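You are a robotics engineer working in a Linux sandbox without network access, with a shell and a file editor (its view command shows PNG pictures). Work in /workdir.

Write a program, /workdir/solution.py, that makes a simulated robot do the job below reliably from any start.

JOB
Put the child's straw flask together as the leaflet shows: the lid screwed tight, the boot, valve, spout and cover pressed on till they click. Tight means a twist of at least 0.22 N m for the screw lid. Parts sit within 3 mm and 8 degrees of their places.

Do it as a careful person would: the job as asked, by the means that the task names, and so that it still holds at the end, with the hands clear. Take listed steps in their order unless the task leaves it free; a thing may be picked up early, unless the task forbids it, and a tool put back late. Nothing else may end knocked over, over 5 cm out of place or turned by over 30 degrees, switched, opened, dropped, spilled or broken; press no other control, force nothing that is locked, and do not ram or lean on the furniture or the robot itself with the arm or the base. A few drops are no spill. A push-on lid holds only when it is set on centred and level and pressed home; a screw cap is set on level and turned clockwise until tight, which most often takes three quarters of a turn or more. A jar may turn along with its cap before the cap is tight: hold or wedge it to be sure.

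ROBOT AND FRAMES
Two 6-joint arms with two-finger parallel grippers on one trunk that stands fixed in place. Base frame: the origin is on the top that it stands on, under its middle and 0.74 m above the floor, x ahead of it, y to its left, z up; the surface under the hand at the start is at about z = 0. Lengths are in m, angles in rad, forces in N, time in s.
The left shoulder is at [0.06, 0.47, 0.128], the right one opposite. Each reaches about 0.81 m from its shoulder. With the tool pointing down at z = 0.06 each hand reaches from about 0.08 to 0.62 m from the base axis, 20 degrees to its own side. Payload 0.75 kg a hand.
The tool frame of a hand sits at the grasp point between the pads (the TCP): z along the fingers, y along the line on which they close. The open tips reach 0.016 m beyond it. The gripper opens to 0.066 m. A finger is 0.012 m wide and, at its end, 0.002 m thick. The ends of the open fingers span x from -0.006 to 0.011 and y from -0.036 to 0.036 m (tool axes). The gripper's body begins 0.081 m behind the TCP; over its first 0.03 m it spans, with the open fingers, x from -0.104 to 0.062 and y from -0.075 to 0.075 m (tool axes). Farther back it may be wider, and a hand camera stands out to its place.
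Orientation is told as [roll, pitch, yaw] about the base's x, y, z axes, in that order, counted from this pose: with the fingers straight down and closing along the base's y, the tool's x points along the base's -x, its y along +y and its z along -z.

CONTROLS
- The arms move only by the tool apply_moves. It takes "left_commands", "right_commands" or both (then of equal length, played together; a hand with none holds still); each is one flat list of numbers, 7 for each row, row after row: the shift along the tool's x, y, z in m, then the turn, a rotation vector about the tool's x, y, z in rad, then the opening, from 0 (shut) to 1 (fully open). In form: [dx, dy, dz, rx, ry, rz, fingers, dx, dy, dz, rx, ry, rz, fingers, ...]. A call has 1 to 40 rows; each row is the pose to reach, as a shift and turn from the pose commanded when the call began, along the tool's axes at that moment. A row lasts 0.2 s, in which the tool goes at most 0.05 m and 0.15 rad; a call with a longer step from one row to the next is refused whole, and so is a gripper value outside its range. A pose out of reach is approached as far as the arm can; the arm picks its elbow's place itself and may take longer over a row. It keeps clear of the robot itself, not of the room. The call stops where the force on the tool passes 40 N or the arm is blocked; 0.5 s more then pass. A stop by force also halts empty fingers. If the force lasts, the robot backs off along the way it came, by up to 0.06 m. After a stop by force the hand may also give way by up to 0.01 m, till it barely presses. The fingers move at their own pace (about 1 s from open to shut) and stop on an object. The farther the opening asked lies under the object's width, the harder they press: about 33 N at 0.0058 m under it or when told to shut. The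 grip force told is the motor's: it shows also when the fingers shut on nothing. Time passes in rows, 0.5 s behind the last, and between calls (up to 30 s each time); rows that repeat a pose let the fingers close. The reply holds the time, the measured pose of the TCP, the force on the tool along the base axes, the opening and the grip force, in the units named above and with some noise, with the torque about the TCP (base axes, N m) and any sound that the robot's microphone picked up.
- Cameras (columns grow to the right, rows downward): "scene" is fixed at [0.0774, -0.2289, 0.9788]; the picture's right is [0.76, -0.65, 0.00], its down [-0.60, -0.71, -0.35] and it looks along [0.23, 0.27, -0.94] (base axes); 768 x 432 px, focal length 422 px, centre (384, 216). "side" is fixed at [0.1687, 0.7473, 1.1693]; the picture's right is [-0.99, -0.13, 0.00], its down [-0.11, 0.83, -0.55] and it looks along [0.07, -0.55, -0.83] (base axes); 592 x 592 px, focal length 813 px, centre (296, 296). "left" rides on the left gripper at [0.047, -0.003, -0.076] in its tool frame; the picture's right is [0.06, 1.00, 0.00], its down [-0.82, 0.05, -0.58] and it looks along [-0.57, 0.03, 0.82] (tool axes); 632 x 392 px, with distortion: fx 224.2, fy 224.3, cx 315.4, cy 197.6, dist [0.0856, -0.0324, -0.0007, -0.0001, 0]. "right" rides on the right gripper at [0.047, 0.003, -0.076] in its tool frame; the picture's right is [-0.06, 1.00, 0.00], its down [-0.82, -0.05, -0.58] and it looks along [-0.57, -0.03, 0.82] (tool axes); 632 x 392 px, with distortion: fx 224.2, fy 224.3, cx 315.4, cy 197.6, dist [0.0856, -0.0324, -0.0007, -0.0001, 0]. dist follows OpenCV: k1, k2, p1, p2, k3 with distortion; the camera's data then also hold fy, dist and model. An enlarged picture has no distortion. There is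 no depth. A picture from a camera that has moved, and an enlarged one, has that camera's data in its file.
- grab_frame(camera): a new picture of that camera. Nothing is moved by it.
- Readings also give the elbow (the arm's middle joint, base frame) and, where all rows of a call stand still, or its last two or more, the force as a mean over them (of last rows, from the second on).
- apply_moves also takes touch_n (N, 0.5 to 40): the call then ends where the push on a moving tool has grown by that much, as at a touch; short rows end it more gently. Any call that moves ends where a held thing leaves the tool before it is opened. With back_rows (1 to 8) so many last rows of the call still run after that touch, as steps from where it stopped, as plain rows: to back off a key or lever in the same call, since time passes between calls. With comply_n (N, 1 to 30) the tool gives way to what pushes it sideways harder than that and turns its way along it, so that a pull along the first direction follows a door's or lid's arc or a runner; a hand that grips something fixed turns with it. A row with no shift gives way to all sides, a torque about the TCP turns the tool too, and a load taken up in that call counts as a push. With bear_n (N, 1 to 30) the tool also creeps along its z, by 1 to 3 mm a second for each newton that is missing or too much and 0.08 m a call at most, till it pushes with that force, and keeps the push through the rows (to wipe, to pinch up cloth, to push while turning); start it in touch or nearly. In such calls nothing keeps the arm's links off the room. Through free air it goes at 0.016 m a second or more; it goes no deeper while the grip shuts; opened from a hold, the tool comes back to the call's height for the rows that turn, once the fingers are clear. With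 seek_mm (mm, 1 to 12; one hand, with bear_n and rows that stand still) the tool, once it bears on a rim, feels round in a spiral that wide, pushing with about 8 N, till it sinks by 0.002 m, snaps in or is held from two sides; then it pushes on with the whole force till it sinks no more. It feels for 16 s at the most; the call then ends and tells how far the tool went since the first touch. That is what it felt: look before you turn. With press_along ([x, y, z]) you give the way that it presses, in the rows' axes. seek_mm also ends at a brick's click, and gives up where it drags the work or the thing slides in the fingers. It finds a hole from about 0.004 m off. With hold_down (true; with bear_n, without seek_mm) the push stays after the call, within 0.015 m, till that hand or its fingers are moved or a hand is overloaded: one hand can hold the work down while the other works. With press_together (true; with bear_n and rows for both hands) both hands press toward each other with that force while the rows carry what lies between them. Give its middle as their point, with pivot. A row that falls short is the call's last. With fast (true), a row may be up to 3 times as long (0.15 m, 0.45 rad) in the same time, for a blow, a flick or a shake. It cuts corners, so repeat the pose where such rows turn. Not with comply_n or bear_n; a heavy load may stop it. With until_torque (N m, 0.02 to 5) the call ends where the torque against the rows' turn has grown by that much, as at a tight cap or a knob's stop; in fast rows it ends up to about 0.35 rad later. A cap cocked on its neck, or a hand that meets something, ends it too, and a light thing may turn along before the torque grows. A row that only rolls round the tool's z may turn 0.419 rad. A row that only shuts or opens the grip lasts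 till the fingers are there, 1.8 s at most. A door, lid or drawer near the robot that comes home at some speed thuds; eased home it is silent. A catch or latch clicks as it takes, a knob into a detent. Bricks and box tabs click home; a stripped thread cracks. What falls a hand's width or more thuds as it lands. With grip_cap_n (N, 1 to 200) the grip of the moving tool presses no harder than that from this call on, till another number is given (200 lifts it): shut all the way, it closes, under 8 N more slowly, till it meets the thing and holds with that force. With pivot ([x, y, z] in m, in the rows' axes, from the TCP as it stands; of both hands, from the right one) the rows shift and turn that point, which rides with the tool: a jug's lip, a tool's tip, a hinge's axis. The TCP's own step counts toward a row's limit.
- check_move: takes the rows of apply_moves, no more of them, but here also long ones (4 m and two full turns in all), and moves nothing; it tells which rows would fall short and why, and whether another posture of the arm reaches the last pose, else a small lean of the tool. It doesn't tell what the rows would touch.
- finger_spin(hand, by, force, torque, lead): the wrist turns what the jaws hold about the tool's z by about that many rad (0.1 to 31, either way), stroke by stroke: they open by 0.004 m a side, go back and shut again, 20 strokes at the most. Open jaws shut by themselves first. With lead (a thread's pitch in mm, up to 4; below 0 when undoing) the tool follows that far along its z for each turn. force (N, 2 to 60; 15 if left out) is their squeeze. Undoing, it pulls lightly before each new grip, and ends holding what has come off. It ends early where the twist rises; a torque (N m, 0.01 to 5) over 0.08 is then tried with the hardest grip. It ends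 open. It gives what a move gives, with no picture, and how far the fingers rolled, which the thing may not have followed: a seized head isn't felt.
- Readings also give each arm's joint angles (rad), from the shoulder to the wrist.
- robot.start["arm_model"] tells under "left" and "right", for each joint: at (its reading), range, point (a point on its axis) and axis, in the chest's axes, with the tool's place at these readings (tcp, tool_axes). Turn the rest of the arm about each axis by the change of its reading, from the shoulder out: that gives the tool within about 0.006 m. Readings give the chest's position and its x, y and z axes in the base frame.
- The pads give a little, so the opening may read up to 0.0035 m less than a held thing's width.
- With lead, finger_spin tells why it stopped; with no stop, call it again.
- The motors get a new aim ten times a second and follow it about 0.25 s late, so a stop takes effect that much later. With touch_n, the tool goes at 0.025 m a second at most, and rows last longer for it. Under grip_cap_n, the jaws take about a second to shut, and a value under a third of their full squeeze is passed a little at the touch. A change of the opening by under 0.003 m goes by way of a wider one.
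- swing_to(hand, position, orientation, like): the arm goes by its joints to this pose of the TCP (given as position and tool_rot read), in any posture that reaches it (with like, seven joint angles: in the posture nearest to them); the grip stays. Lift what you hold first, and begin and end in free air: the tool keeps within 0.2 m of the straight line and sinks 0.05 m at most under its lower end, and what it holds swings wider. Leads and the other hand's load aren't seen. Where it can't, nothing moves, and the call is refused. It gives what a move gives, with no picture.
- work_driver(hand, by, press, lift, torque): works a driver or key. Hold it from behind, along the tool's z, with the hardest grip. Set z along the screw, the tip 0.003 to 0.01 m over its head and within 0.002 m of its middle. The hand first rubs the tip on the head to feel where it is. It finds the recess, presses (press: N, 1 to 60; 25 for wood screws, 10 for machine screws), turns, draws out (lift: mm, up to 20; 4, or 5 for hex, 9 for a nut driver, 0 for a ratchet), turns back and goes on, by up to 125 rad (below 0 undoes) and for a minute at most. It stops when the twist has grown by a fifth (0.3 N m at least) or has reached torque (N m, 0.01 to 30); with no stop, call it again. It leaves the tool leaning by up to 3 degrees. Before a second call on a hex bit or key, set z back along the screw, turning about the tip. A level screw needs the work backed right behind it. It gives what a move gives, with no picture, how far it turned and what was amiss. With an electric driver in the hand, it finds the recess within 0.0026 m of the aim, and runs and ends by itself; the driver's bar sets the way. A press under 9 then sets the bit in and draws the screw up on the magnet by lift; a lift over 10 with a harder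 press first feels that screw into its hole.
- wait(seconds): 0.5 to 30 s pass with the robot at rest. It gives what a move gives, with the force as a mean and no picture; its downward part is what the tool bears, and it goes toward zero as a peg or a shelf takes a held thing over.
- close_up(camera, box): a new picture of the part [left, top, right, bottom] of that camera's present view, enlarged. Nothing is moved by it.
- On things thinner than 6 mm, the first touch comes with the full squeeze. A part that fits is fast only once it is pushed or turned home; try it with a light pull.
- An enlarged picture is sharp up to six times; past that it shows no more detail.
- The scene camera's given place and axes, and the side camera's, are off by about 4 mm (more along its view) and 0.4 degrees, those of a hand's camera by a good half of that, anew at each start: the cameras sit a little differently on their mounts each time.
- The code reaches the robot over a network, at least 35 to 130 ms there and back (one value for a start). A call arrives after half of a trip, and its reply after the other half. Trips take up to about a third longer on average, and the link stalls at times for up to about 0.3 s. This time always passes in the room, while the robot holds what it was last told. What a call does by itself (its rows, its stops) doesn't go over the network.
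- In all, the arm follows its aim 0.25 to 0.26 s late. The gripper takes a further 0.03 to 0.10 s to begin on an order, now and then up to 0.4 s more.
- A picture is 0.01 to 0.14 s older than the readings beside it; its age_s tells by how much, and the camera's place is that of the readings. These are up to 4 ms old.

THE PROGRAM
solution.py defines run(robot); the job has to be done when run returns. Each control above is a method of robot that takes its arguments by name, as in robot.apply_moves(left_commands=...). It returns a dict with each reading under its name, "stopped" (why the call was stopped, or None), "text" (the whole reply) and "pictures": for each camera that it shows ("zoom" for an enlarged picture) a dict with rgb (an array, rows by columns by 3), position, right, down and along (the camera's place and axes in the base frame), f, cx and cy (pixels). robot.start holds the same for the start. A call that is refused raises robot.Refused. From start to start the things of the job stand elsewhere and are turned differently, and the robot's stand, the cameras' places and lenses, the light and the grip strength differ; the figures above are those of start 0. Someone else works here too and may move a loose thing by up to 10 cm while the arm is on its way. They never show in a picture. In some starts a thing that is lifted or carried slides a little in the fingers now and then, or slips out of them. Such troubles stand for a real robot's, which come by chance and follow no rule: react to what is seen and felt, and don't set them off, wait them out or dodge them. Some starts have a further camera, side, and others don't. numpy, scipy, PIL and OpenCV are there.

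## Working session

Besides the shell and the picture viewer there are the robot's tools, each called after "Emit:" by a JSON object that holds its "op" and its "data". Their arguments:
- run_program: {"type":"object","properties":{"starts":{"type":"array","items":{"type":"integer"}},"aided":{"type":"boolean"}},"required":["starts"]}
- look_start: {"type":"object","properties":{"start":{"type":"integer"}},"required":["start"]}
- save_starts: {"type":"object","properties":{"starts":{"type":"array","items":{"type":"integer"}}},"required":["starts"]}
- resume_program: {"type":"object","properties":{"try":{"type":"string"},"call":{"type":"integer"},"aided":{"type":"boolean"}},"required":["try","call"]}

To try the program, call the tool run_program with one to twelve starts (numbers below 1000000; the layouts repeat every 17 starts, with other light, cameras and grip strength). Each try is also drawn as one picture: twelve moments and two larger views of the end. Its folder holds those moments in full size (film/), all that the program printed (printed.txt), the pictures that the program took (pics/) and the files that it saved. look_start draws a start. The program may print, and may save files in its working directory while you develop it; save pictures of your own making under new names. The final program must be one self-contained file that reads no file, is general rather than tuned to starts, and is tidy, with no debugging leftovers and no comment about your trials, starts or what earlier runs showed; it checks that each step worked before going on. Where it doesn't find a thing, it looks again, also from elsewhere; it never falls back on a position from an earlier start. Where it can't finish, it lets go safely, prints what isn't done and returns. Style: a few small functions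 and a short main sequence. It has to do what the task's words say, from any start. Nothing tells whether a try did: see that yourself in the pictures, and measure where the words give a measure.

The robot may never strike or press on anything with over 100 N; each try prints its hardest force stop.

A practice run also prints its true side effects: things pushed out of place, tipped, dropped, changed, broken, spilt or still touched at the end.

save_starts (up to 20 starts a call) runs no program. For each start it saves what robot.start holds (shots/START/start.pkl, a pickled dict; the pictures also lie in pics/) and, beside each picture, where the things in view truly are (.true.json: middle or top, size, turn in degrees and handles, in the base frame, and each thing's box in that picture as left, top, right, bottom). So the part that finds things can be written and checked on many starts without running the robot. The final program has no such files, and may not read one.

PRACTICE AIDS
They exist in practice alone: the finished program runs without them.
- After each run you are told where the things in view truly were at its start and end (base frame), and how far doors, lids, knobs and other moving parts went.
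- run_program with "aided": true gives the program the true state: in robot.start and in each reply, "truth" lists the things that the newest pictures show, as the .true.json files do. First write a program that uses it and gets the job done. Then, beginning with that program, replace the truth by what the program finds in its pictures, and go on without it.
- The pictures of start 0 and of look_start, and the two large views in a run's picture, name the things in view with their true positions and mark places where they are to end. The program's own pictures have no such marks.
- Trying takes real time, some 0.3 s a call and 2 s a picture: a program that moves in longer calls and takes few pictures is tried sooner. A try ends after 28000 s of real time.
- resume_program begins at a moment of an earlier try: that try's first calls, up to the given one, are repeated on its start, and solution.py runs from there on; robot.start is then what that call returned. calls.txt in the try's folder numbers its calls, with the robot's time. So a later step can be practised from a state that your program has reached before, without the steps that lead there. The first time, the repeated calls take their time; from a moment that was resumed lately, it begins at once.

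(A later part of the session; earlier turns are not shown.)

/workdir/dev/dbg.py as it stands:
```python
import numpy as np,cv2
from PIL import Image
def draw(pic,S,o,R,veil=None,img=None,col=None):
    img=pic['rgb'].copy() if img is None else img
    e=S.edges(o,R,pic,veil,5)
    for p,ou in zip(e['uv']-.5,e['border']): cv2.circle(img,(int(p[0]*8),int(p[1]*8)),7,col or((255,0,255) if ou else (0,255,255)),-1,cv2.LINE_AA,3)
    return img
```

```bash
cd /workdir && cat src/g_find.py src/h_plan.py
```

```text
# ---------------------------------------------------------------- finding things

def on_level(pic, through, z):
    """Where the camera's ray through a point comes down to the height z."""
    eye = pic['position']
    return eye + (through - eye) * (z - eye[2]) / min(through[2] - eye[2], -1e-6)


def resting(part, fallen):
    """The ways in which a part can rest on the table: as it belongs and, if it may have fallen, on its side."""
    rests = [part.placed(UP * STRAW_FOOT * (part.name == 'straw'), LEVEL)]
    if fallen and part.can_lie():
        rests += [part.placed(UP * part.shape.radius, rz(a) @ ry(np.pi / 2)) for a in np.arange(0, 2 * np.pi, .26)]
    for rest in rests:
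        rest.aloft = False
    return rests


def shifted(pic, rest, through):
    """The resting part, moved over the table until the picture shows its middle in line with a point."""
    middle = rest.at(rest.shape.height / 2)
    return rest.moved(on_level(pic, through, middle[2]) - middle, LEVEL)


def spots(pic, rests):
    """The four likeliest poses of a part in a wide picture, the best first."""
    (rows, columns), shape, matches = pic['rgb'].shape[:2], rests[0].shape, []
    for u in np.linspace(32, columns - 32, columns // 64 + 1):
        for v in np.linspace(32, rows - 32, rows // 64 + 1):
            ray = pic['along'] + ((u - pic['cx']) * pic['right'] + (v - pic['cy']) * pic['down']) / pic['f']
            parts = [shifted(pic, rest, pic['position'] + ray) for rest in rests]
            if not (-.35 < parts[0].o[0] < .8 and abs(parts[0].o[1]) < .75):
                continue
            uv = project(pic, np.vstack([part.points() for part in parts]))
            tile = cropped(pic, 1, np.maximum(uv.min(0) - 40, 0).astype(int), np.maximum(uv.max(0) + 40, 1).astype(int))
            for part in parts if layer(tile, shape.tints[0]).max() > .5 else ():
                for pixels in (34, 8):
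                    found = search(tile, shape, part.o, part.R, pixels * ((part.o - pic['position']) @ pic['along']) / pic['f'])
                    for _, o in found:
                        part = shifted(pic, part, o + part.R[:, 2] * shape.height / 2)
                matches += [(score, part) for score, _ in found if score > .3]
    kept = []
    for _, part in sorted(matches, key=lambda match: -match[0]):
        if all(apart(part.o, other.o) > .025 or part.R[:, 2] @ other.R[:, 2] < .5 for other in kept):
            kept.append(part)
    yield from kept[:4]


def on_paper(pic, part):
    """From 0 to 1: how much the ground about a part looks like the leaflet and not like the table."""
    def coolness(P):
        rgb = sample(pic, 'soft', project(pic, P))
        rgb = rgb[(rgb.max(1) > 100) & (rgb.min(1) > .55 * rgb.max(1))]
        return np.median(rgb[:, 2] / rgb[:, 0]) if len(rgb) else np.nan

    around = np.vstack([circle(part.shape.radius + gap, 48) for gap in (.008, .016, .024)]) + part.o * [1, 1, 0]
    return ramp(np.nan_to_num(coolness(around) - coolness(block((50, 350), (-350, 350), (0, 0)))), .035, .08)


def confirm(camera, pic, part, room):
    """How well an enlarged picture shows the part about this pose, and the part where it does."""
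    distance, in_holder = np.linalg.norm(part.o - pic['position']), part.name == 'straw' and part.upright() and not part.aloft
    zoom = camera.picture(part.points(), .025 / distance * pic['f'])
    stacked_with = [other for other in room.near(part, .03) if other.aloft or part.aloft]
    veil = camera.veil(zoom, [Part('holder', part.o * [1, 1, 0], shape=HOLDER)] if in_holder else stacked_with)
    lean = .1 if part.aloft or not part.upright() else .03 if in_holder or isinstance(camera, Hand) else .005
    found, o, R, _ = locate(zoom, part.shape, part.o, part.R, .02, .06 * distance, lean, veil)
    seen = part.placed(o, R)
    score = (found - .2 * on_paper(pic, part) - .3 * ramp(tinted(zoom, seen, veil), .35, .1)
             - .2 * ramp(abs(o[2] - part.o[2]) / distance, .05, .15) - .03 * (not part.upright()))
    trace('spot', camera, part, zoom, veil, found, o, R, score)
    if seen.loop is not None:
        aim_loop(zoom, seen)
    axis = R[:, 2] if part.aloft else UP if part.upright() else unit(R[:, 2] * [1, 1, 0])
    return score, shifted(zoom, seen.aligned(part.o, axis), seen.at(seen.shape.height / 2))


def recognise(camera, pic, part, room, fallen):
    """The part where it was noted or else at one of its likeliest spots in a wide picture; None if it is at none."""
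    best = .72, None
    for guess in chain([room.parts[part.name]] if part.name in room.parts else [], spots(pic, resting(part, fallen))):
        best = max(best, confirm(camera, pic, guess, room), key=lambda pair: pair[0])
        if best[0] > .85:
            break
    return best[1]



# ---------------------------------------------------------------- planning

VIEW_OFFSETS = ((.06, 0), (.03, .06), (.03, -.06), (0, .07), (0, -.07), (-.03, .05), (-.03, -.05), (0, 0))
HEADROOM = .028                                            # of a held part that passes over the stack
Grasp = namedtuple('Grasp', 'hand R')


def opening_for(part):
    return min(FULL_OPENING, part.facts.width + .02)


def grip_point(part, R):
    """Where the tool, with the axes R, must be to grip the part."""
    p = part.at(part.facts.grip) - R @ PAD
    return p + UP * max(0, .002 - (FINGER_POINTS @ R.T + p)[:, 2].min())


def hovering(part, R):
    """Where the tool is straight over its grip on the part, with the fingertips clear of its top."""
    return np.r_[grip_point(part, R)[:2], part.points()[:, 2].max() + .023]


def viewpoints(room, hand, part, R, up=.063):
    """Clear places this high over a part from which the empty hand, with the axes R, sees it; the best first."""
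    back, side = unit(R[:, :2].T * [1, 1, 0]) * (.3 + up / .09)
    places = [hovering(part, R) + UP * up + back * b + side * s for b, s in VIEW_OFFSETS]
    points, posts = hand_points(FULL_OPENING), room.posts()
    return [p for p in places if hand.faces(part, p, R) and merit(room, hand, [p], R, points, posts) > 1]


def side_views(foot, R):
    """Two places for a held part's foot, about this one, from which the camera sees past it to what is below."""
    back = unit(R[:, 0] * [1, 1, 0]) * (-.018 - .06 * R[2, 0])
    return [foot + back + unit(R[:, 1] * [1, 1, 0]) * y for y in (.075, -.06)]


def merit(room, hand, places, R, points, posts):
    """How well the hand can be at all these places with the axes R: 0 if it cannot, over 1 if it can with some to spare."""
    postures = [joints_for(hand.side, p, R) for p in places]
    if not all(allowed(q) for q in postures):
        return 0
    gap = min(room.clearance(np.vstack([points @ R.T + p, forearm_points(hand.side, q)]), posts) for p, q in zip(places, postures))
    roomy = gap > ROOM_TO_SPARE * room.care and all(allowed(q, room.care) for q in postures)
    comfort = min(gap, .018) - .03 * np.arccos(min(1, -R[2, 2])) - .0015 * abs(postures[0][5]) - .006 * abs(postures[0][3])
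    return (gap > .001) * (.5 + roomy + comfort)


def ranked(options, least=1):
    return [option for merit, option in sorted(options, key=lambda pair: -pair[0]) if merit > least]


def grasps(room, hands, part):
    """The ways to grip a part, the best first."""
    points, axis = hand_points(opening_for(part)), part.R[:, 2]
    posts = np.array([*(room.snug_posts if part.aloft else room.posts)(part.name), *part.loop_posts()])
    if part.upright():
        pitches = (-.6, -.45, -.3, 0, .15, .3, .45, .6) + (.75, .9) * (room.care < 1)
        tools = [between(UP, axis) @ rz(a) @ ry(np.pi - pitch) for a in np.arange(0, 6.2, .2) for pitch in pitches]
    else:
        tools = [rz(np.arctan2(axis[1], axis[0]) + a) @ ry(np.pi - pitch) for a in (0, np.pi) for pitch in np.arange(-.9, 1, .1)]
    return ranked((merit(room, hand, [grip_point(part, R), hovering(part, R), hovering(part, R) + UP * .04], R, points, posts), Grasp(hand, R))
                  for hand in hands for R in tools)


def seat_on(stack, name, height):
    """Where the foot of a part is, at this height, on its way down to its place on the stack."""
    return stack.at(height) + (PEG_OFFSET * stack.peg if name == 'valve' else 0)


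def suits(held, R, stack):
    """Whether, with the tool's axes R, the camera sees the work and the fingers keep off the lid's peg."""
    steep = R[2, 0] > -.4 if held.name == 'straw' else R[2, 2] < -.68
    return steep and (held.name not in ('valve', 'spout') or abs(R[:, 1] @ stack.peg) < .38)


def loop_factor(room, held, R, site):
    """0 if the ring's loop would be in the left hand's way at the site; the more over 1, the farther it is from other parts."""
    if held.loop is None:
        return 1
    way = R @ held.R[:, 0]
    gaps = [apart(site + way * .06, part.o) for part in room.parts.values() if part.name not in ('stack', 'ring')]
    return (way @ unit((SHOULDER['left'] - site) * [1, 1, 0]) < .2) * (1 + .2 * min([.12, *gaps]))


def turns(held, axis):
    """The tool's axes, all round, with which a held part lies along this axis."""
    return [turn(axis * a) @ between(held.R[:, 2], axis) for a in np.arange(0, 6.2, .2)]


def table_puts(room, hand, held, spot, least=0):
    """The tool's axes with which a held part can be put on the table as spot is; the best first."""
    points, posts = hand_points(opening_for(held), held), room.posts(held.name)
    return ranked([(merit(room, hand, [spot.o + UP * z - R @ held.o for z in (0, .035)], R, points, posts)
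                    * (held.name == 'ring' or loop_factor(room, held, R, spot.o)), R) for R in turns(held, spot.R[:, 2])], least)


def stack_puts(room, hand, held, least=0):
    """The tool's axes with which a held part can be put on the stack; the best first."""
    stack, options = room.parts['stack'], []
    over, seat = stack.at(stack.shape.height + HEADROOM), seat_on(stack, held.name, held.facts.release)
    laden = hand_points(opening_for(held), held), room.posts(held.name)
    bare = hand_points(opening_for(held)), room.snug_posts(held.name)
    for R in (R for R in turns(held, UP) if suits(held, R, stack)):
        above = merit(room, hand, [foot - R @ held.o for foot in (over, *side_views(over, R))], R, *laden)
        both = above and min(above, .03 + merit(room, hand, [seat - R @ held.o], R, *bare))
        options.append((both * loop_factor(room, held, R, stack.o), R))
    return ranked(options, least)


def routes(room, hands, part, spots=(None,)):
    """The grasps, the best first, with which a part can be put on one of these spots or else on the stack; each with its spot."""
    tried = set()
    for hand, R in grasps(room, hands, part):
        held = part.moved(-grip_point(part, R) @ R, R.T)
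        kind = hand.side, *held.R[:, 2].round(1), *held.R[:, 0].round(1) * (part.name == 'ring')
        if kind not in tried and viewpoints(room, hand, part, R):
            tried.add(kind)
            for spot in spots:
                if table_puts(room, hand, held, spot, 1) if spot else stack_puts(room, hand, held, 1):
                    yield Grasp(hand, R), spot


def gets_at(room, hands, part):
    return any(viewpoints(room, hand, part, R) for hand, R in grasps(room, hands, part))


def blockers(room, hands, part):
    """The loose parts, the nearest first, that keep the hands from a part."""
    away = sorted((other for other in room.near(part, .3) if other.name not in ('holder', 'straw', part.aloft and 'stack')),
                  key=lambda other: apart(other.o, part.o))
    if not gets_at(room.but(without=away), hands, part):
        return []
    for other in away[::-1]:
        if gets_at(room.but(without=set(away) - {other}), hands, part):
            away.remove(other)
    return away


def steadying(site):
    """The left tool's axes and its places, from far to near, on its way to hold the flask from the side."""
    R = pointing('left', site, 1.5)
    way = unit(R[:, 2] * [1, 1, 0])
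    return R, [site * [1, 1, 0] + UP * z - way * back for back, z in ((.13, .13), (.07, .09), (.04, .07), (.008, .07))]


def hinders(site, part, margin=.012):
    """Whether a loose part would be in the way of the work at this site."""
    if part.aloft or part.name in ('stack', 'straw'):
        return False
    if part.name in ('valve', 'spout', 'cover', 'holder'):
        R, places = steadying(site)
        P = np.vstack([hand_points(FULL_OPENING) @ R.T + p for p in places])
        if any(np.maximum(np.hypot(P[:, 0] - x, P[:, 1] - y) - radius, P[:, 2] - top).min() < margin for x, y, radius, top in part.posts()):
            return True
    return any(apart(site, post) < post[2] + (.058 if part.name == 'flask' else .085) for post in part.posts())


def crowd(room, site):
    return [part for part in room.parts.values() if part.name != 'holder' and hinders(site, part)]


def workable(room, site):
    """Whether both arms can work on a flask that stands here."""
    R, places = steadying(site)
    fixed = room.posts(*(name for name in room.parts if name != 'holder'))
    return (all(reaches('left', p, R) and room.clearance(hand_points(FULL_OPENING) @ R.T + p, fixed) > .012 for p in places)
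            and all(reaches('right', p, pointing('right', p)) for z in (.12, .3) for p in circle(.03, 4) + site + UP * z)
            and room.clearance(np.vstack([circle(.11, 16) + UP * .21, circle(.06, 12)]) + site, fixed) > .015
            and not ('holder' in room.parts and hinders(site, room.parts['holder'])))


def sites(room, stack):
    """The workable places for the stack; first those that call for the least moving about."""
    def effort(site):
        return len(crowd(room, site)) + .8 * (site is not here) + 2 * apart(site, (.24, -.15))

    here = stack.o * [1, 1, 0]
    return (site for site in sorted([here, *block((140, 440), (-300, 0), (0, 0))], key=effort) if workable(room, site))


def free_spots(room, part, site, lying=False, far=False):
    """The part at scattered places out of the way, in the right arm's easy reach unless far; the roomiest and nearest first."""
    posts, options, kept = room.posts(part.name), [], []
    for place in block((0, 440), (-440, 320), (0, 0))[::2]:
        gap = room.clearance(place[None] + UP * .02, posts) - max(part.shape.radius, lying * part.shape.height / 2)
        reach = apart(place, SHOULDER['right'])
        if gap > .03 * room.care and (reach > .5 if far else .2 < reach < .5) and apart(place, site) > .15 and apart(place, part.o) > .03:
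            options.append((min(gap, .07) - .05 * apart(place, part.o), place))
    for place in ranked(options, -1):
        if len(kept) < 16 and all(apart(place, other) > .02 + .04 * (lying or far) for other in kept):
            kept.append(place)
            for axis in circle(1, 8) if lying else [UP]:
                spot = part.aligned(place + lying * (UP * part.shape.radius - axis * part.shape.height / 2), axis)
                spot.aloft, spot.loop = False, None
                if not hinders(site, spot, .02):
                    yield spot


def spots_for(room, part, site):
    """Lists of spots for a part, the most wanted first: clear sites for the stack, then near before far, upright before lying."""
    if part.name == 'stack':
        clear = (other for other in sites(room, part) if not crowd(room, other) and apart(other, part.o) > .02)
        yield from ([part.aligned(other, UP)] for other in islice(clear, 12))
    for far in (False, True):
        if part.name != 'straw':
            yield list(free_spots(room, part, site, False, far))
        if part.can_lie() and not part.upright():
            yield list(free_spots(room, part, site, True, far))
```

```bash
cd /workdir && cat src/i_steps.py
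```

```text
# ---------------------------------------------------------------- keeping track

ORDER = ('flask', 'ring', 'seal', 'lid', 'straw', 'valve', 'spout', 'cover')
LOOKOUTS = ((.28, .47, -1.2), (.28, .47, -.2), (.25, .15, 0), (.25, .15, -1.6), (.25, .15, -2.8), (.25, .15, 1.5))


class Job:
    """The two hands, the cameras, what is known of the table, and how far the flask is put together."""

    def __init__(self, robot):
        self.left, self.right = self.hands = [Hand(robot, side) for side in ('left', 'right')]
        self.cameras = [Camera(robot, name) for name in ('scene', 'side') if name in robot.start['pictures']]
        self.mishaps = Trouble, robot.Refused, cv2.error, ValueError
        self.room, self.heights, self.site, self.turned = Room(), {}, None, 0.
        self.stack = stacked({}, Part('boot'))
        self.out, self.upset = list(self.hands), False

    def build(self, name, height):
        """Count a part in with the stack."""
        self.heights[name], self.room.care = height, 1
        self.room.parts.pop(name, None)
        self.note(stacked(self.heights, self.stack))

    def note(self, part):
        """Enter where a part now stands."""
        self.room.add(part)
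        if part.name == 'stack':
            self.stack = part

    def note_aloft(self, part):
        part.aloft, part.doubt = True, .005
        self.note(part)

    def use(self, hand):
        """Make way for this hand."""
        for other in self.out:
            if other is not hand:
                travel(self.room, other, *lookout(other, *LOOKOUTS[0]))
        self.out = [hand] if hand else []


def lookout(hand, x, y, azimuth):
    """A high pose from which a hand looks this way; the place and way are the left hand's, mirrored for the right."""
    mirror = 1 if hand.side == 'left' else -1
    return np.array([x, y * mirror, .32]), rz(azimuth * mirror) @ ry(np.pi)


def get_ready(job):
    """Take both hands out of the fixed cameras' view, and find how their own cameras sit."""
    for hand in job.hands:
        hand.glide(*lookout(hand, *LOOKOUTS[0]))
        hand.seat_camera()
    job.out = []


def cameras(job):
    """Cameras to look with: the fixed ones, then the hands' from one place after another."""
    yield from job.cameras
    for place in LOOKOUTS:
        for hand in job.hands:
            p, R = lookout(hand, *place)
            if not hand.held and reaches(hand.side, p, R):
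                job.use(hand)
                hand.grip = 1.
                travel(job.room, hand, p, R)
                for part in [part for part in job.room.parts.values() if part.facts and hand.faces(part, p, R)][:3]:
                    hand.watch(part)
                    hand.look()
                yield hand
                if place == LOOKOUTS[2]:
                    yield job.cameras[0]


def spy(job, camera, pic, part):
    """Find a part in a camera's wide picture and note it. True if it was found."""
    seen = recognise(camera, pic, part, job.room, job.upset)
    if seen:
        seen.doubt = .012 if camera in job.hands else .006
        job.note(seen)
        if seen.name == 'straw' and seen.upright() and not seen.aloft:
            job.note(Part('holder', seen.o * [1, 1, 0], shape=HOLDER))
    return bool(seen)


def survey(job):
    """Find the stack and all loose parts afresh."""
    job.use(None)
    held = [hand.held.name for hand in job.hands if hand.held]
    wanted = [part for part in [job.stack, *(Part(name) for name in ORDER if name not in job.heights)] if part.name not in held]
    for camera in cameras(job):
        pic = camera.picture()
        wanted = [part for part in wanted if not spy(job, camera, pic, part)]
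        if not wanted:
            return
    raise Trouble('cannot find: ' + ', '.join(part.name for part in wanted))


# ---------------------------------------------------------------- picking up and putting down

def glance(job, hand, p, R):
    """Go to (p, R) and look at the watched part. True if it is there."""
    travel(job.room, hand, p, R)
    return hand.look(job.room.near(hand.part, .15))


def approach(job, hand, part, R):
    """Look at a part from well over it, then from near by; where it has gone, look about."""
    hand.grip, before = 1., copy(part)
    hand.watch(part)
    far = viewpoints(job.room, hand, part, R)
    if not (any(glance(job, hand, p, R) for p in far[:2])
            and any(glance(job, hand, p, R) for p in viewpoints(job.room, hand, part, R, .013)[:2] + far[:1])):
        job.upset = True
        raise (Moved if spy(job, hand, hand.picture(), part) else Trouble)(f'the {part.name} is not where it was')
    shift = (part.o - before.o) * [1, 1, 0]
    for other in job.room.near(part, .15):
        if other.doubt == before.doubt > part.doubt and np.linalg.norm(shift) < .02:
            other.o = other.o + shift                      # the camera that placed both was off by the same
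    return between(before.R[:, 2], part.R[:, 2]) @ R


def shut_on(hand, width, name):
    hand.fingers(0)
    if not -.005 < hand.opening - width < .003:
        raise Trouble(f'the fingers missed the {name}')


def close_on(job, hand, part, R, pad=PAD):
    """Look at a part, come down around it and shut the fingers."""
    job.use(hand)
    R = approach(job, hand, part, R)
    p, hand.grip = grip_point(part, R) + R @ (PAD - pad), opening_for(part) / FULL_OPENING
    hand.settle(np.r_[p[:2], hovering(part, R)[2]], R, PAD, .001, .003)
    hand.glide(p + UP * .001, R, .01)
    hand.settle(p, R, PAD, .0013, .0015)
    shut_on(hand, part.facts.width, part.name)
    trace('shut', hand, part)


def pick(job, part, grasp):
    close_on(job, grasp.hand, part, grasp.R)
    part.aloft, grasp.hand.heard = False, ''
    grasp.hand.take_hold(job.room.parts.pop(part.name))


def check_hold(hand):
    """Measure the held part again, and make sure that it is there."""
    if not hand.measure_hold() and not hand.holds():
        raise Trouble(f'the {hand.held.name} has left the fingers')


def let_go(hand):
    part, hand.held = hand.carried(), None
    hand.relax()
    hand.fingers(part.facts.width + .012)
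    return part


def put_down(job, hand, spot):
    """Put the held part on the table as spot is."""
    axis, R = spot.R[:, 2], first(table_puts(job.room, hand, hand.held, spot), f'the {spot.name} cannot be put down')
    travel(job.room, hand, *hand.tool_for(spot.o + UP * .035, axis, R))
    check_hold(hand)
    p, R = hand.tool_for(spot.o, axis, R)
    hand.glide(p + UP * .003, R, .01)
    hand.settle(p, R, hand.held.o, .004, .002)
    part = let_go(hand)
    part.doubt = .005
    job.note(part.aligned(np.r_[part.o[:2], spot.o[2]], axis))


def move(job, part, good, depth=2):
    """Carry a part to a good spot or, where no hand gets at it, carry off what is in the way. True if anything was moved."""
    good = lru_cache(None)(good)
    for spots in spots_for(job.room, part, job.site):
        for grasp, spot in routes(job.room, job.hands, part, spots):
            if good(spot):
                pick(job, part, grasp)
                put_down(job, grasp.hand, spot)
                return True
    others = blockers(job.room, job.hands, part) if depth else []
    return any(move(job, other, lambda spot: gets_at(job.room.but(spot, without=others), job.hands, part), depth - 1) for other in others)


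def make_way(job, part, good=None):
    """Move a part, to a good spot if it can be; where nothing can be done, plan with less care from now on."""
    if not (good and move(job, part, good) or move(job, part, bool)):
        job.room.care /= 2
        raise Trouble(f'no hand gets at the {part.name}')


def clear_site(job):
    """Have the stack stand where both arms can work on it, with nothing in their way."""
    for _ in range(10):
        if job.site is None or apart(job.site, job.stack.o) > .02:
            job.site = first(sites(job.room, job.stack), 'there is no room to work')
        in_the_way = crowd(job.room, job.site) if job.stack.peg is None else []
        trace('site', job.site, [part.name for part in in_the_way])
        if not in_the_way and job.stack.upright() and apart(job.site, job.stack.o) < .02:
            return
        make_way(job, in_the_way[0] if in_the_way else job.stack)
    raise Trouble('the place for the work does not come clear')


def leads_on(job, spot):
    """Whether a part could go on the stack from this spot or, if it lies there, be stood up."""
    room = job.room.but(spot)
    if spot.upright() or spot.name == 'straw':
        return any(routes(room, [job.right], spot))
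    return any(routes(room, job.hands, spot, list(free_spots(room, spot, job.site))))


def fetch(job, name):
    """Get a part into the right hand so that it can go on the stack; by way of other spots if need be."""
    for _ in range(6):
        if not job.room.parts[name].aloft:
            clear_site(job)
        part = job.room.parts[name]
        for grasp, _ in routes(job.room, [job.right], part):
            return pick(job, part, grasp)
        make_way(job, part, partial(leads_on, job))
    job.room.care /= 2
    raise Trouble(f'no hand can bring the {name}')


# ---------------------------------------------------------------- putting a part on

def find_peg(job, hand):
    """How well the hand's last view shows the lid's peg in each direction."""
    veil = hand.veil(hand.view, [job.stack, *([hand.carried()] if hand.held else [])])
    return peg_scores(hand.view, job.stack, circle(PEG_OFFSET, 180) + UP * FACTS['valve'].seat, veil)


def study(job, poses, with_peg):
    """Look at the stack with the right hand from these poses until it has been seen twice."""
    hand, stack, scores = job.right, job.stack, []
    job.use(hand)
    hand.watch(stack)
    for i, (p, R) in enumerate(poses):
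        travel(job.room, hand, p, R)
        if hand.held and i == 0:
            check_hold(hand)
        if hand.look(job.room.near(stack, .15)):
            scores.append(find_peg(job, hand) if with_peg else 0)
        if len(scores) == 2:
            break
    else:
        raise Trouble('the flask is not where it was')
    if with_peg:
        scores = np.convolve(np.tile(np.nan_to_num(scores, nan=.4).mean(0), 3), [.25, .5, .25], 'same')[180:360]
        best, rival = scores.max(), np.roll(scores, -scores.argmax())[12:-12].max()
        trace('peg', scores.argmax() * 2, best.round(2), rival.round(2))
        if best > rival + .12:
            stack.peg = stack.R @ circle(1, 180)[scores.argmax()]


def overlooking(job, part, up=.063):
    """Poses from which the empty right hand sees a part on the stack."""
    for R in job.right.pose()[1], pointing('right', part.o), pointing('right', part.o, 0, 2):
        for p in viewpoints(job.room, job.right, part, R, up):
            yield p, R


def find_lid_peg(job):
    """Look at the screwed lid from two sides, and find its peg."""
    job.right.grip = 1.
    for start in (1, 3, 5):
        study(job, islice(overlooking(job, job.stack, .04), start, start + 4), True)
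        if job.stack.peg is not None:
            return
    raise Trouble("the lid's peg is not seen")


def line_up(job):
    """Bring the held part just over its place on the stack; gives the tool's axes."""
    hand, stack, name = job.right, job.stack, job.right.held.name
    top = stack.shape.height + HEADROOM
    for _ in range(2):
        R = first(stack_puts(job.room, hand, hand.held), f'the {name} cannot be put on as it is held')
        study(job, (hand.tool_for(side_views(stack.at(top + up), R)[i], UP, R) for up in (0, .025) for i in (0, 1)), name == 'valve')
        if suits(hand.held, R, stack):
            break
    travel(job.room, hand, *hand.tool_for(seat_on(stack, name, top - .01), stack.R[:, 2], R))
    check_hold(hand)
    if hand.held.shape.radius < .015:
        hand.look()
    hand.settle(*hand.tool_for(seat_on(stack, name, hand.held.facts.entry + .004), stack.R[:, 2], R), hand.held.o, .0006, .002)
    return R


def lower(job, R):
    """Let the held part down into its place and press it home if it clicks. False if it hangs up on the way."""
    hand, stack, name, facts = job.right, job.stack, job.right.held.name, job.right.held.facts
    hand.heard = ''
    for height in sorted({max(facts.entry - .007, facts.release), facts.release}, reverse=True):
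        p, R = hand.tool_for(seat_on(stack, name, height), stack.R[:, 2], R)
        hand.glide(p, R, .004 if facts.entry - height < .03 else .008)
        for _ in range(2):
            if hand.miss(p, R, hand.held.o)[2] < -.002 and not hand.clicked():
                hand.glide(p, R, .004)
        trace('lower', hand, height, hand.miss(p, R, hand.held.o))
        if hand.miss(p, R, hand.held.o)[2] < -.0042 and not hand.clicked():
            return False
    for newtons in (8, 14, 20) if facts.clicks else ():
        if not hand.clicked():
            hand.press(hand.carried().o, newtons)
            trace('lower', hand, newtons, hand.miss(p, R, hand.held.o))
    return True


def push_home(hand, part):
    """Press on top of a part with the fingertips until it clicks."""
    top, tip, (p, R) = part.at(part.shape.height), np.array([.003, 0, .016]), hand.pose()
    hand.glide(np.r_[p[:2], top[2] + .03], R, .01)
    hand.fingers(.036 if part.name == 'flask' else 0)
    straight = between(R[:, 2], -UP) @ R
    R = straight if reaches(hand.side, top + UP * .04, straight) else R
    hand.settle(top + UP * .005 - R @ tip, R, tip, .001, .003)
    hand.glide(top - R @ tip, R, .002)
    for newtons in (15, 24, 32):
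        if not hand.clicked():
            hand.press(top, newtons)
            trace('lower', hand, newtons, hand.miss(top - R @ tip, R, tip))


def set_on(job):
    """Put the part that the right hand holds on the stack, let go of it, and see to its click."""
    hand, facts, name = job.right, job.right.held.facts, job.right.held.name
    if not any(lower(job, line_up(job)) for _ in range(3)):
        raise Trouble(f'the {name} hangs up')
    part = let_go(hand).aligned(seat_on(job.stack, name, facts.seat), job.stack.R[:, 2])
    job.note_aloft(part)
    if facts.clicks and not hand.clicked():
        push_home(hand, part)


def in_place(seen, wanted, eye):
    """Whether a part is seen where it is wanted; the thinner it is, the less its distance from the eye counts."""
    off, sight = seen.at(seen.facts.grip) - wanted.at(seen.facts.grip), unit(seen.at(seen.facts.grip) - eye)
    off = off - sight * (off @ sight) * (1 - seen.shape.radius / .035)
    trace('sits', seen.name, (off * 1e3).round(1), np.degrees(np.arccos(min(1, seen.R[:, 2] @ wanted.R[:, 2]))).round(1))
    return np.linalg.norm(off) < .0035 and seen.R[:, 2] @ wanted.R[:, 2] > np.cos(.08)


def sits(job, part, height):
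    """Whether the right hand sees a part in its place, at this height, on the rest of the stack. Notes where it is."""
    hand, rest, last = job.right, stacked({name: z for name, z in job.heights.items() if name != part.name}, job.stack), None
    job.use(hand)
    hand.grip = 1.
    hand.watch(rest)
    for p, R in islice(overlooking(job, part), 5):
        travel(job.room, hand, p, R)
        hand.look([part, *job.room.near(rest, .15)])
        job.stack.o, wanted = rest.o, part.aligned(rest.at(height), rest.R[:, 2])
        seen = hand.measure(wanted, .008, .06, [rest]) or hand.measure(wanted, .02, .15, [rest])
        if seen and in_place(seen, wanted, hand.placed(hand.lens)['position']):
            return True
        last = seen or last
    if not last:
        raise Trouble(f'the {part.name} is not seen on the flask')
    part.o, part.R = last.o, last.R
    return False


def mount(job, name):
    """Put one part in its place on the stack; if it does not end up home, take it off and do it again."""
    facts = FACTS[name]
    for _ in range(4):
        part = job.room.parts.get(name)
        if part and part.aloft and (job.right.clicked() if facts.clicks else sits(job, part, facts.seat)):
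            if name == 'ring':
                job.stack.R = part.aligned(part.o, job.stack.R[:, 2]).R
            return job.build(name, facts.seat)
        if not job.right.held:
            fetch(job, name)
        set_on(job)
    raise Trouble(f'the {name} is not home')


# ---------------------------------------------------------------- screwing the lid

THREAD_PITCH, RUN_DOWN = .003, 11.4                        # m per turn; rad that one hand turns the lid by itself
TIGHT_ENOUGH, TIGHT_AIM = .3, .4                           # N m as read, friction included
LID_PAD = PAD * [.3, 1, 1]


def lid_grip(job):
    """The height at which the right hand grips the lid, and its axes: wound right back, later clear of the left hand."""
    foot, site = max(TIGHT_LID, FACTS['lid'].seat - THREAD_PITCH * job.turned / (2 * np.pi)), job.stack.o
    heading = 2.8 if job.turned < RUN_DOWN - 3 else bearing('left', site) + np.pi - bearing('right', site) + .9
    return foot + FACTS['lid'].grip, pointing('right', site, 0, heading)


def stroke(job, by, step, **options):
    """Turn the lid clockwise with a light push, following its thread. Gives what stopped it, if anything."""
    hand = job.right
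    (p, R), start = hand.pose(), hand.q
    rest = hand.resting_aim() + hand.strain(p, -UP * 9)
    way = hand.solve(p - UP * THREAD_PITCH * by / (2 * np.pi), R) - start + [0, 0, 0, 0, 0, by]
    n = int(by / step) + 1
    hand.send([rest + way * k / n for k in range(1, n + 1)], **options)
    job.turned += hand.q[5] - start[5]
    job.stack.o = (hand.pose()[0] + hand.pose()[1] @ LID_PAD) * [1, 1, 0]
    trace('stroke', hand, job.turned)
    return hand.stopped


def regrip(job):
    """Let go of the lid, wind the wrist back and grip again."""
    hand, (height, R) = job.right, lid_grip(job)
    p = job.stack.at(height) - R @ LID_PAD
    hand.relax()
    hand.fingers(FULL_OPENING)
    hand.follow(sweep([hand.q, hand.solve(p + UP * .003, hand.pose()[1]), hand.solve(p + UP * .003, R)]))
    hand.settle(p, R, LID_PAD, .001, .002)
    shut_on(hand, FACTS['lid'].width, 'lid')


def steady_flask(job):
    """Grip the flask from the side with the left hand."""
    hand, stack = job.left, copy(job.stack)
    hand.grip, job.out = 1., list(job.hands)
    hand.watch(stack)
    R, places = steadying(stack.o)
    seen = glance(job, hand, places[0], R)
    hand.glide(steadying(stack.o)[1][1], R)
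    if not hand.look() and not seen:
        raise Trouble('the left hand does not see the flask')
    hand.settle(steadying(stack.o)[1][2], R, PAD, .0015, .003)
    hand.look()
    hand.settle(steadying(stack.o)[1][3], R, PAD, .0015, .003)
    shut_on(hand, FACTS['flask'].width, 'flask')


def tighten(job):
    """Turn on in small steps until the wrist reads the full twist; gives the highest reading."""
    hand, highest = job.right, 0
    for _ in range(10):
        hand.send([hand.aim + [0, 0, 0, 0, 0, .012 * min(k, 3)] for k in range(1, 8)])
        highest = max(highest, abs(hand.torque[2]))
        trace('stroke', hand, job.turned)
        if highest > TIGHT_AIM:
            break
    return highest


def screw_lid(job):
    """Run the lid down with the right hand, then twist it tight while the left holds the flask."""
    clear_site(job)
    height, R = lid_grip(job)
    job.stack.facts = FACTS['lid']._replace(grip=height)
    close_on(job, job.right, job.stack, R, LID_PAD)
    while job.turned < RUN_DOWN - 3:
        if stroke(job, min(5.65, RUN_DOWN - job.turned), .143):
            raise Trouble('the lid does not turn')
        regrip(job)
    job.build('lid', TIGHT_LID)
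    steady_flask(job)
    for _ in range(9):
        if stroke(job, 1.8, .046, until_torque=.15) and tighten(job) > TIGHT_ENOUGH:
            break
        regrip(job)
    else:
        raise Trouble('the lid does not come tight')
    withdraw(job)
    if not sits(job, Part('lid', job.stack.at(TIGHT_LID)), TIGHT_LID):
        raise Trouble('the lid is not all the way down')


# ---------------------------------------------------------------- the job

def withdraw(job):
    """Open the empty hands that are out, and take them back from what they were at."""
    for hand in (hand for hand in (job.right, job.left) if hand in job.out):
        hand.relax()
        if hand.held and not hand.holds():
            lost, hand.held = hand.held, None
            if lost.name != 'stack':
                job.note_aloft(lost.placed(job.stack.at(lost.facts.seat), job.stack.R))     # the first place to look
        if not hand.held:
            hand.fingers(max(hand.grip * FULL_OPENING, hand.opening + .02))
        p, R = hand.pose()
        if R[2, 2] > -.2:
            hand.follow(hand.line(p - R[:, 2] * .09 + UP * .015, R, .015))
        elif p[2] < .2 and allowed(joints_for(hand.side, p + UP * .04, R)):
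            hand.glide(p + UP * .04, R, .015)


def set_aside(job, hand):
    """Put down what a hand still holds: standing if it can, else lying."""
    job.use(hand)
    check_hold(hand)
    part = hand.carried()
    spots = chain(*spots_for(job.room, part, job.site), free_spots(job.room, part, job.site))
    put_down(job, hand, first((spot for spot in spots if table_puts(job.room, hand, hand.held, spot)), f'no room for the {part.name}'))


def recover(job):
    """Draw back, look at the table afresh, and empty the hands; only a straw that can still go on is kept."""
    withdraw(job)
    survey(job)
    for hand in job.hands:
        if hand.held and not (hand is job.right and hand.held.name == 'straw' and stack_puts(job.room, hand, hand.held)):
            set_aside(job, hand)


def attempt(job, step, *args):
    """Do a step; where it goes wrong, recover and try again."""
    trace('step', job, step.__name__, args)
    trouble = None
    for _ in range(8):
        try:
            if trouble and not isinstance(trouble, Moved):
                recover(job)
            return step(job, *args)
        except job.mishaps as mishap:
            print(mishap)
            trace('trouble', job)
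            trouble, job.upset = mishap, True
    raise Trouble(f'gave up: {trouble}')


def finish(job):
    """Let go of anything still held, on the table, and take both hands clear."""
    for hand in job.hands:
        if hand.held:
            set_aside(job, hand)
    job.use(None)


def run(robot):
    job = Job(robot)
    steps = [(get_ready,), (survey,), *((mount, name) for name in ORDER[:4]),
             (screw_lid,), (find_lid_peg,), *((mount, name) for name in ORDER[4:])]
    try:
        while steps:
            attempt(job, *steps[0])
            steps.pop(0)
    except Trouble as trouble:
        print(f'{trouble}. Not done:', ', '.join(' '.join([step.__name__, *args]) for step, *args in steps))
    try:
        attempt(job, finish)
    except Trouble as trouble:
        print(f'{trouble}. The hands are not clear.')
```

```bash
cd /workdir && cat runs/031_start121/out.txt | cut -c1-220 | head -120; cat dev/tr.py | head -120
```

```text
   truth boot(209,81,0) ring(244,347,0) seal(126,164,0) straw(248,-361,5) flask(97,286,0) lid(239,-256,0) valve(193,-34,0) spout(228,-13,0) cover(81,-275,0)
== STEP get_ready c1 t=0
   truth boot(209,81,0) ring(244,347,0) seal(126,164,0) straw(248,-361,5) flask(97,286,0) lid(239,-256,0) valve(193,-34,0) spout(228,-13,0) cover(81,-275,0)
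== STEP survey c6 t=7
 spot#1 c8 scene stack 0.92/0.92 at [208.0,77.0] dz -16 up 1.0
 spot#2 c9 scene flask 0.92/0.92 at [98.0,281.0] dz -7 up 1.0
 spot#3 c10 scene ring 0.83/0.83 at [243.0,341.0] dz -13 up 1.0
 spot#4 c11 scene ring 0.45/0.37 at [85.0,-292.0] dz 104 up 1.0
 spot#5 c12 scene ring 0.36/0.14 at [376.0,-65.0] dz -7 up 1.0
 spot#6 c13 scene ring 0.60/0.28 at [211.0,76.0] dz 65 up 1.0
 spot#7 c14 scene seal 0.98/0.98 at [125.0,160.0] dz -1 up 1.0
 spot#8 c15 scene lid 0.90/0.90 at [236.0,-256.0] dz -11 up 1.0
 spot#9 c16 scene straw 0.97/0.97 at [245.0,-361.0] dz -42 up 1.0
 spot#10 c17 scene valve 0.87/0.87 at [193.0,-37.0] dz -19 up 1.0
 spot#11 c18 scene spout 0.94/0.94 at [225.0,-14.0] dz -12 up 1.0
 spot#12 c19 scene cover 0.95/0.95 at [79.0,-275.0] dz -7 up 1.0
   truth boot(209,81,0) ring(244,347,0) seal(126,164,0) straw(248,-361,5) flask(97,286,0) lid(239,-256,0) valve(193,-34,0) spout(228,-13,0) cover(81,-275,0)
== STEP mount flask c20 t=7
 site [200.0,-200.0,0.0] ['lid']
 look#13 c22 r lid 0.87 [2.5,-7.0,-4.1,2.8,37.0] s39 chi 3.7
 look#14 c24 r lid 0.84 [-0.2,1.6,1.2,-1.7,10.7] s7 chi 5.9
  settle x4 last [0.5,0.3,0.3]
 SHUT c28 right lid [242.0,-258.0,-0.0] pitch 0.00 q6 -0.1 F[-1.6, -1.0, 7.0] T[-0.05, -0.16, -0.03] open 54.4 grip 27  
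 hold#15 c30 r lid 0.91 [-0.4,-0.6,0.4,1.0,-2.3] s12
  settle x2 last [1.4,1.0,0.1]
 look#16 c36 r stack 0.85 [6.6,3.1,-0.1,2.2,6.2] s28 chi 1.1
 look#17 c38 r stack 0.86 [-0.9,-0.8,0.4,0.3,8.4] s5 chi 6.5
  settle x5 last [0.2,0.4,0.7]
 SHUT c43 right stack [211.0,79.0,0.0] pitch 0.15 q6 -0.1 F[-3.4, -6.6, 2.7] T[0.17, -0.12, 0.02] open 60.3 grip 27  
 hold#18 c45 r stack 0.90 [0.6,-0.8,0.1,5.1,3.9] s12
  settle x2 last [-0.4,-0.5,-1.0]
 look#19 c53 l flask 0.68 [-29.3,-0.8,-21.5,-31.8,88.6] s43 chi 52.3
 look#20 c55 l flask 0.67 [-12.4,11.9,-3.2,50.1,9.1] s43 chi 6.7
 look#21 c57 l flask 0.87 [0.2,-4.6,5.3,-54.1,22.6] s11 chi 125.1
 look#22 c59 l flask 0.49 [2.7,-0.7,-1.6,-10.5,10.5] s12
 look#23 c61 l flask 0.49 [-0.2,-4.9,-10.0,-35.1,-0.8] s15
 spot#24 c63 left flask 0.52/0.42 at [95.0,279.0] dz -12 up 1.0
 spot#25 c64 left flask 0.65/0.35 at [376.0,-5.0] dz 25 up 0.0
 spot#26 c65 left flask 0.68/0.25 at [361.0,-20.0] dz 6 up 0.0
 spot#27 c66 left flask 0.34/0.09 at [373.0,-29.0] dz -23 up 1.0
 spot#28 c67 left flask 0.42/-0.11 at [427.0,4.0] dz 22 up 0.0
the flask is not where it was
!! TROUBLE c67 ['attempt:1825', 'mount:1685', 'fetch:1531', 'make_way:1497', 'move:1488', 'pick:1451', 'close_on:1441', 'approach:1424']
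   truth boot(200,-197,0) ring(244,347,0) seal(126,164,0) straw(248,-361,5) flask(97,286,0) lid(56,-140,0) valve(193,-34,0) spout(228,-13,0) cover(81,-275,0)
 spot#29 c73 scene stack 0.87/0.87 at [200.0,-200.0] dz -13 up 1.0
 spot#30 c74 scene flask 0.92/0.92 at [95.0,279.0] dz -7 up 1.0
 spot#31 c75 scene ring 0.83/0.83 at [243.0,341.0] dz -12 up 1.0
 spot#32 c76 scene ring 0.84/0.84 at [243.0,341.0] dz -12 up 1.0
 spot#33 c77 scene ring 0.45/0.37 at [85.0,-292.0] dz 103 up 1.0
 spot#34 c78 scene ring 0.35/0.06 at [376.0,-65.0] dz 8 up 1.0
 spot#35 c79 scene ring 0.61/0.11 at [195.0,-194.0] dz 166 up 1.0
 spot#36 c80 scene seal 0.98/0.98 at [128.0,162.0] dz -2 up 1.0
 spot#37 c81 scene lid 0.86/0.86 at [59.0,-141.0] dz -7 up 1.0
 spot#38 c82 scene straw 0.95/0.95 at [253.0,-363.0] dz -42 up 1.0
 spot#39 c83 scene valve 0.90/0.90 at [194.0,-35.0] dz -15 up 1.0
 spot#40 c84 scene spout 0.96/0.96 at [229.0,-13.0] dz -11 up 1.0
 spot#41 c85 scene cover 0.96/0.96 at [79.0,-275.0] dz -7 up 1.0
 look#42 c87 l flask 0.48 [-6.2,-4.2,-12.8,-3.0,17.8] s23
 look#43 c89 l flask 0.69 [-3.2,-2.8,1.3,-7.8,9.8] s22 chi 4.5
 look#44 c91 l flask 0.88 [0.2,-4.5,4.0,-47.0,14.4] s11 chi 115.9
 look#45 c93 l flask 0.54 [3.1,-3.1,-3.0,-24.2,-1.4] s11
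 look#46 c95 l flask 0.51 [-2.8,-2.1,-6.8,0.5,32.3] s14
 spot#47 c97 left flask 0.63/0.51 at [96.0,280.0] dz -15 up 1.0
 spot#48 c98 left flask 0.67/0.36 at [377.0,-0.0] dz 21 up 0.0
 spot#49 c99 left flask 0.59/0.46 at [98.0,278.0] dz -19 up 1.0
 spot#50 c100 left flask 0.64/0.34 at [354.0,-11.0] dz 3 up 0.0
 spot#51 c101 left flask 0.59/0.02 at [420.0,14.0] dz 33 up 0.0
the flask is not where it was
!! TROUBLE c101 ['attempt:1825', 'mount:1685', 'fetch:1531', 'make_way:1497', 'move:1488', 'pick:1451', 'close_on:1441', 'approach:1424']
   truth boot(200,-197,0) ring(244,347,0) seal(126,164,0) straw(248,-361,5) flask(97,286,0) lid(56,-140,0) valve(193,-34,0) spout(228,-13,0) cover(81,-275,0)
 spot#52 c107 scene stack 0.91/0.91 at [197.0,-199.0] dz -14 up 1.0
 spot#53 c108 scene flask 0.92/0.92 at [96.0,280.0] dz -7 up 1.0
 spot#54 c109 scene ring 0.84/0.84 at [243.0,341.0] dz -12 up 1.0
 spot#55 c110 scene ring 0.85/0.85 at [243.0,341.0] dz -12 up 1.0
 spot#56 c111 scene ring 0.47/0.38 at [85.0,-292.0] dz 104 up 1.0
 spot#57 c112 scene ring 0.36/0.11 at [376.0,-65.0] dz 1 up 1.0
 spot#58 c113 scene ring 0.66/0.25 at [195.0,-194.0] dz 117 up 1.0
 spot#59 c114 scene seal 0.96/0.96 at [125.0,160.0] dz -2 up 1.0
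 spot#60 c115 scene lid 0.86/0.86 at [54.0,-141.0] dz -7 up 1.0
 spot#61 c116 scene straw 0.95/0.95 at [246.0,-363.0] dz -41 up 1.0
 spot#62 c117 scene valve 0.90/0.90 at [192.0,-37.0] dz -15 up 1.0
 spot#63 c118 scene spout 0.93/0.93 at [226.0,-16.0] dz -12 up 1.0
 spot#64 c119 scene cover 0.96/0.96 at [79.0,-275.0] dz -7 up 1.0
 look#65 c121 l flask 0.54 [-3.9,-3.4,-7.1,-2.2,30.4] s22
 look#66 c123 l flask 0.64 [-1.4,-1.3,0.1,-4.0,4.8] s21 chi 1.0
 look#67 c125 l flask 0.86 [0.2,-4.7,3.8,-46.2,13.6] s11 chi 117.4
 look#68 c127 l flask 0.46 [1.3,0.4,-8.3,5.1,-2.1] s11
 look#69 c129 l flask 0.52 [-2.7,-2.0,-7.0,3.1,31.5] s14
 spot#70 c131 left flask 0.58/0.41 at [97.0,281.0] dz -15 up 1.0
 spot#71 c132 left flask 0.62/0.35 at [377.0,0.0] dz 22 up 0.0
 spot#72 c133 left flask 0.55/0.43 at [98.0,279.0] dz -15 up 1.0
 spot#73 c134 left flask 0.62/0.25 at [359.0,-13.0] dz 9 up 0.0
 spot#74 c135 left flask 0.51/-0.07 at [422.0,15.0] dz 36 up 0.0
the flask is not where it was
!! TROUBLE c135 ['attempt:1825', 'mount:1685', 'fetch:1531', 'make_way:1497', 'move:1488', 'pick:1451', 'close_on:1441', 'approach:1424']
   truth boot(200,-197,0) ring(244,347,0) seal(126,164,0) straw(248,-361,5) flask(97,286,0) lid(56,-140,0) valve(193,-34,0) spout(228,-13,0) cover(81,-275,0)
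 spot#75 c141 scene stack 0.92/0.92 at [197.0,-199.0] dz -14 up 1.0
 spot#76 c142 scene flask 0.92/0.92 at [97.0,281.0] dz -7 up 1.0
 spot#77 c143 scene ring 0.82/0.82 at [243.0,341.0] dz -12 up 1.0
 spot#78 c144 scene ring 0.84/0.84 at [243.0,341.0] dz -12 up 1.0
 spot#79 c145 scene ring 0.45/0.37 at [85.0,-292.0] dz 103 up 1.0
 spot#80 c146 scene ring 0.36/0.12 at [376.0,-65.0] dz -6 up 1.0
 spot#81 c147 scene ring 0.62/0.32 at [195.0,-194.0] dz 9 up 1.0
 spot#82 c148 scene seal 0.96/0.96 at [125.0,160.0] dz -1 up 1.0
 spot#83 c149 scene lid 0.86/0.86 at [55.0,-141.0] dz -7 up 1.0
 spot#84 c150 scene straw 0.95/0.95 at [246.0,-363.0] dz -41 up 1.0
 spot#85 c151 scene valve 0.90/0.90 at [192.0,-37.0] dz -13 up 1.0
 spot#86 c152 scene spout 0.92/0.92 at [226.0,-16.0] dz -12 up 1.0
 spot#87 c153 scene cover 0.95/0.95 at [79.0,-275.0] dz -7 up 1.0
 look#88 c155 l flask 0.49 [-3.3,-3.0,-8.6,0.1,24.7] s22
 look#89 c157 l flask 0.68 [-0.9,-1.0,0.1,-5.8,3.1] s20 chi 1.1
 look#90 c159 l flask 0.87 [0.3,-4.5,3.5,-43.2,12.6] s11 chi 101.7
 look#91 c161 l flask 0.49 [1.2,0.1,-8.3,4.5,-0.4] s11
 look#92 c163 l flask 0.53 [-2.5,-1.8,-7.0,5.3,29.9] s14
 spot#93 c165 left flask 0.55/0.45 at [97.0,281.0] dz -15 up 1.0
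 spot#94 c166 left flask 0.61/0.48 at [99.0,278.0] dz -20 up 1.0
 spot#95 c167 left flask 0.70/0.34 at [378.0,1.0] dz 22 up 0.0
 spot#96 c168 left flask 0.61/0.19 at [360.0,-13.0] dz 11 up 0.0
 spot#97 c169 left flask 0.40/-0.13 at [436.0,7.0] dz -12 up 0.0
the flask is not where it was
"""dev tracing: compact log lines, overlays, checkpoints"""
import numpy as np,os,pickle,time,sys,traceback
from PIL import Image
from dbg import draw
from prof import SHORT,true_base
N=[0]; SAVE=[True]; KEEP=[.75]; RB=[None]; MISS=[]
def c(): return 'c%d'%(len(RB[0].log)-1+RB[0].offset) if RB[0] else ''
def mm(v,d=1): return str((np.asarray(v)*1e3).round(d).tolist()).replace(' ','')
def overlay(pic,part,o,R,veil,found,args):
    N[0]+=1
    if SAVE[0]:
        os.makedirs('v',exist_ok=True); Image.fromarray(draw(pic,part.shape,o,R,veil)).save('v/%03d.jpg'%N[0],quality=85)
        if found<KEEP[0] and args:
            slim={k:v for k,v in pic.items() if k in('rgb','f','fy','cx','cy','dist','position','right','down','along')}
            if veil: keep=veil.pic; veil.pic=slim
            pickle.dump((slim,part.shape,part.o,part.R,*args,veil),open('v/%03d.pkl'%N[0],'wb'))
            if veil: veil.pic=keep
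def truth(*names):
    rb=RB[0]
    if not rb or 'truth' not in rb.start: return
    T={SHORT.get(t['name'],t['name']):t for t in rb.grab_frame(camera='scene')['truth']}
    print('   truth',*['%s(%.0f,%.0f,%.0f%s)'%(n,*(true_base(t)[:2]*1e3),t['foot_top_z'][0]*1e3,' TILT%d'%t['tilt'] if t['tilt']>1 else '') for n,t in T.items() if n in (names or SHORT.values())])
def arm(h):
    r=h.robot.last; return 'F%s T%s open %.1f grip %.0f %s %s'%(h.force.tolist(),h.torque.tolist(),h.opening*1e3,r[h.side+'_finger_force'],h.heard,(h.stopped or '')[:70])
def trace(kind,*a):
    if kind=='miss': MISS.append(a[0]); return
    if MISS: print('  settle x%d last %s'%(len(MISS),mm(MISS[-1]))); MISS.clear()
    if kind in('look','hold'):
        hand,part,pic,veil,found,o,R,spread,ds,lean=a; overlay(pic,part,o,R,veil,found,(spread,ds,lean))
        ch=np.r_[o-part.o,np.cross(part.R[:,2],R[:,2])[:2]]
        print(' %s#%d %s %s %s %.2f %s s%.0f'%(kind,N[0],c(),hand.side[0],part.name,found,mm(ch),spread*1e3),end='' if kind=='look' and found>=.6 else '\n')
    elif kind=='spot':
        cam,part,pic,veil,found,o,R,score=a; overlay(pic,part,o,R,veil,found,None)
        print(' spot#%d %s %s %s %.2f/%.2f at %s dz %.0f up %.1f'%(N[0],c(),getattr(cam,'side',None) or cam.name,part.name,found,score,mm(part.o[:2],0),(o[2]-part.o[2])*1e3,part.R[2,2]))
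    elif kind=='chi': print(' chi %.1f'%a[0])
    elif kind=='travel': print(' travel',c(),a[0].side[0],'need %.0f'%(a[1]*1e3)) if a[1]<.004 else 0
    elif kind=='found': pass
    elif kind=='shut': h=a[0]; R=h.pose()[1]; print(' SHUT',c(),h.side,a[1].name,mm(a[1].o,0),'pitch %.2f q6 %.1f'%(np.arccos(-R[2,2]),h.q[5]),arm(h))
    elif kind=='lower': print(' lower',c(),round(a[1],4),mm(a[2]),arm(a[0]))
    elif kind=='stroke': print(' stroke',c(),'%.2f q6 %.2f z %.1f'%(a[1],a[0].q[5],a[0].pose()[0][2]*1e3),arm(a[0]))
    elif kind=='trouble': print('!! TROUBLE',c(),[f'{f.name}:{f.lineno}' for f in traceback.extract_tb(sys.exc_info()[2])]); truth()
    elif kind=='step':
        job,name,args=a; truth(*[n for n in list(job.heights)[-1:]+['flask'] if n in job.heights]); rb=RB[0]
        print('== STEP',name,*args,c(),'t=%.0f'%rb.last['clock'],flush=True)
        things=job.hands+job.cameras
        for h in things: h.robot=None
        for h in job.hands: h.view=None
        os.makedirs('ck',exist_ok=True); pickle.dump((job,int(c()[1:])),open('ck/%s.pkl'%'_'.join([name,*args]),'wb'))
        for h in things: h.robot=rb
    elif kind=='site':
        if a[1] or trace.site!=mm(a[0],0): trace.site=mm(a[0],0); print(' site',trace.site,a[1])
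    else: print(' ',kind,*a)
trace.site=None
def load(path):
    job,RB[0].offset=pickle.load(open(path,'rb'))
    for h in job.hands+job.cameras: h.robot=RB[0]
    return job
```

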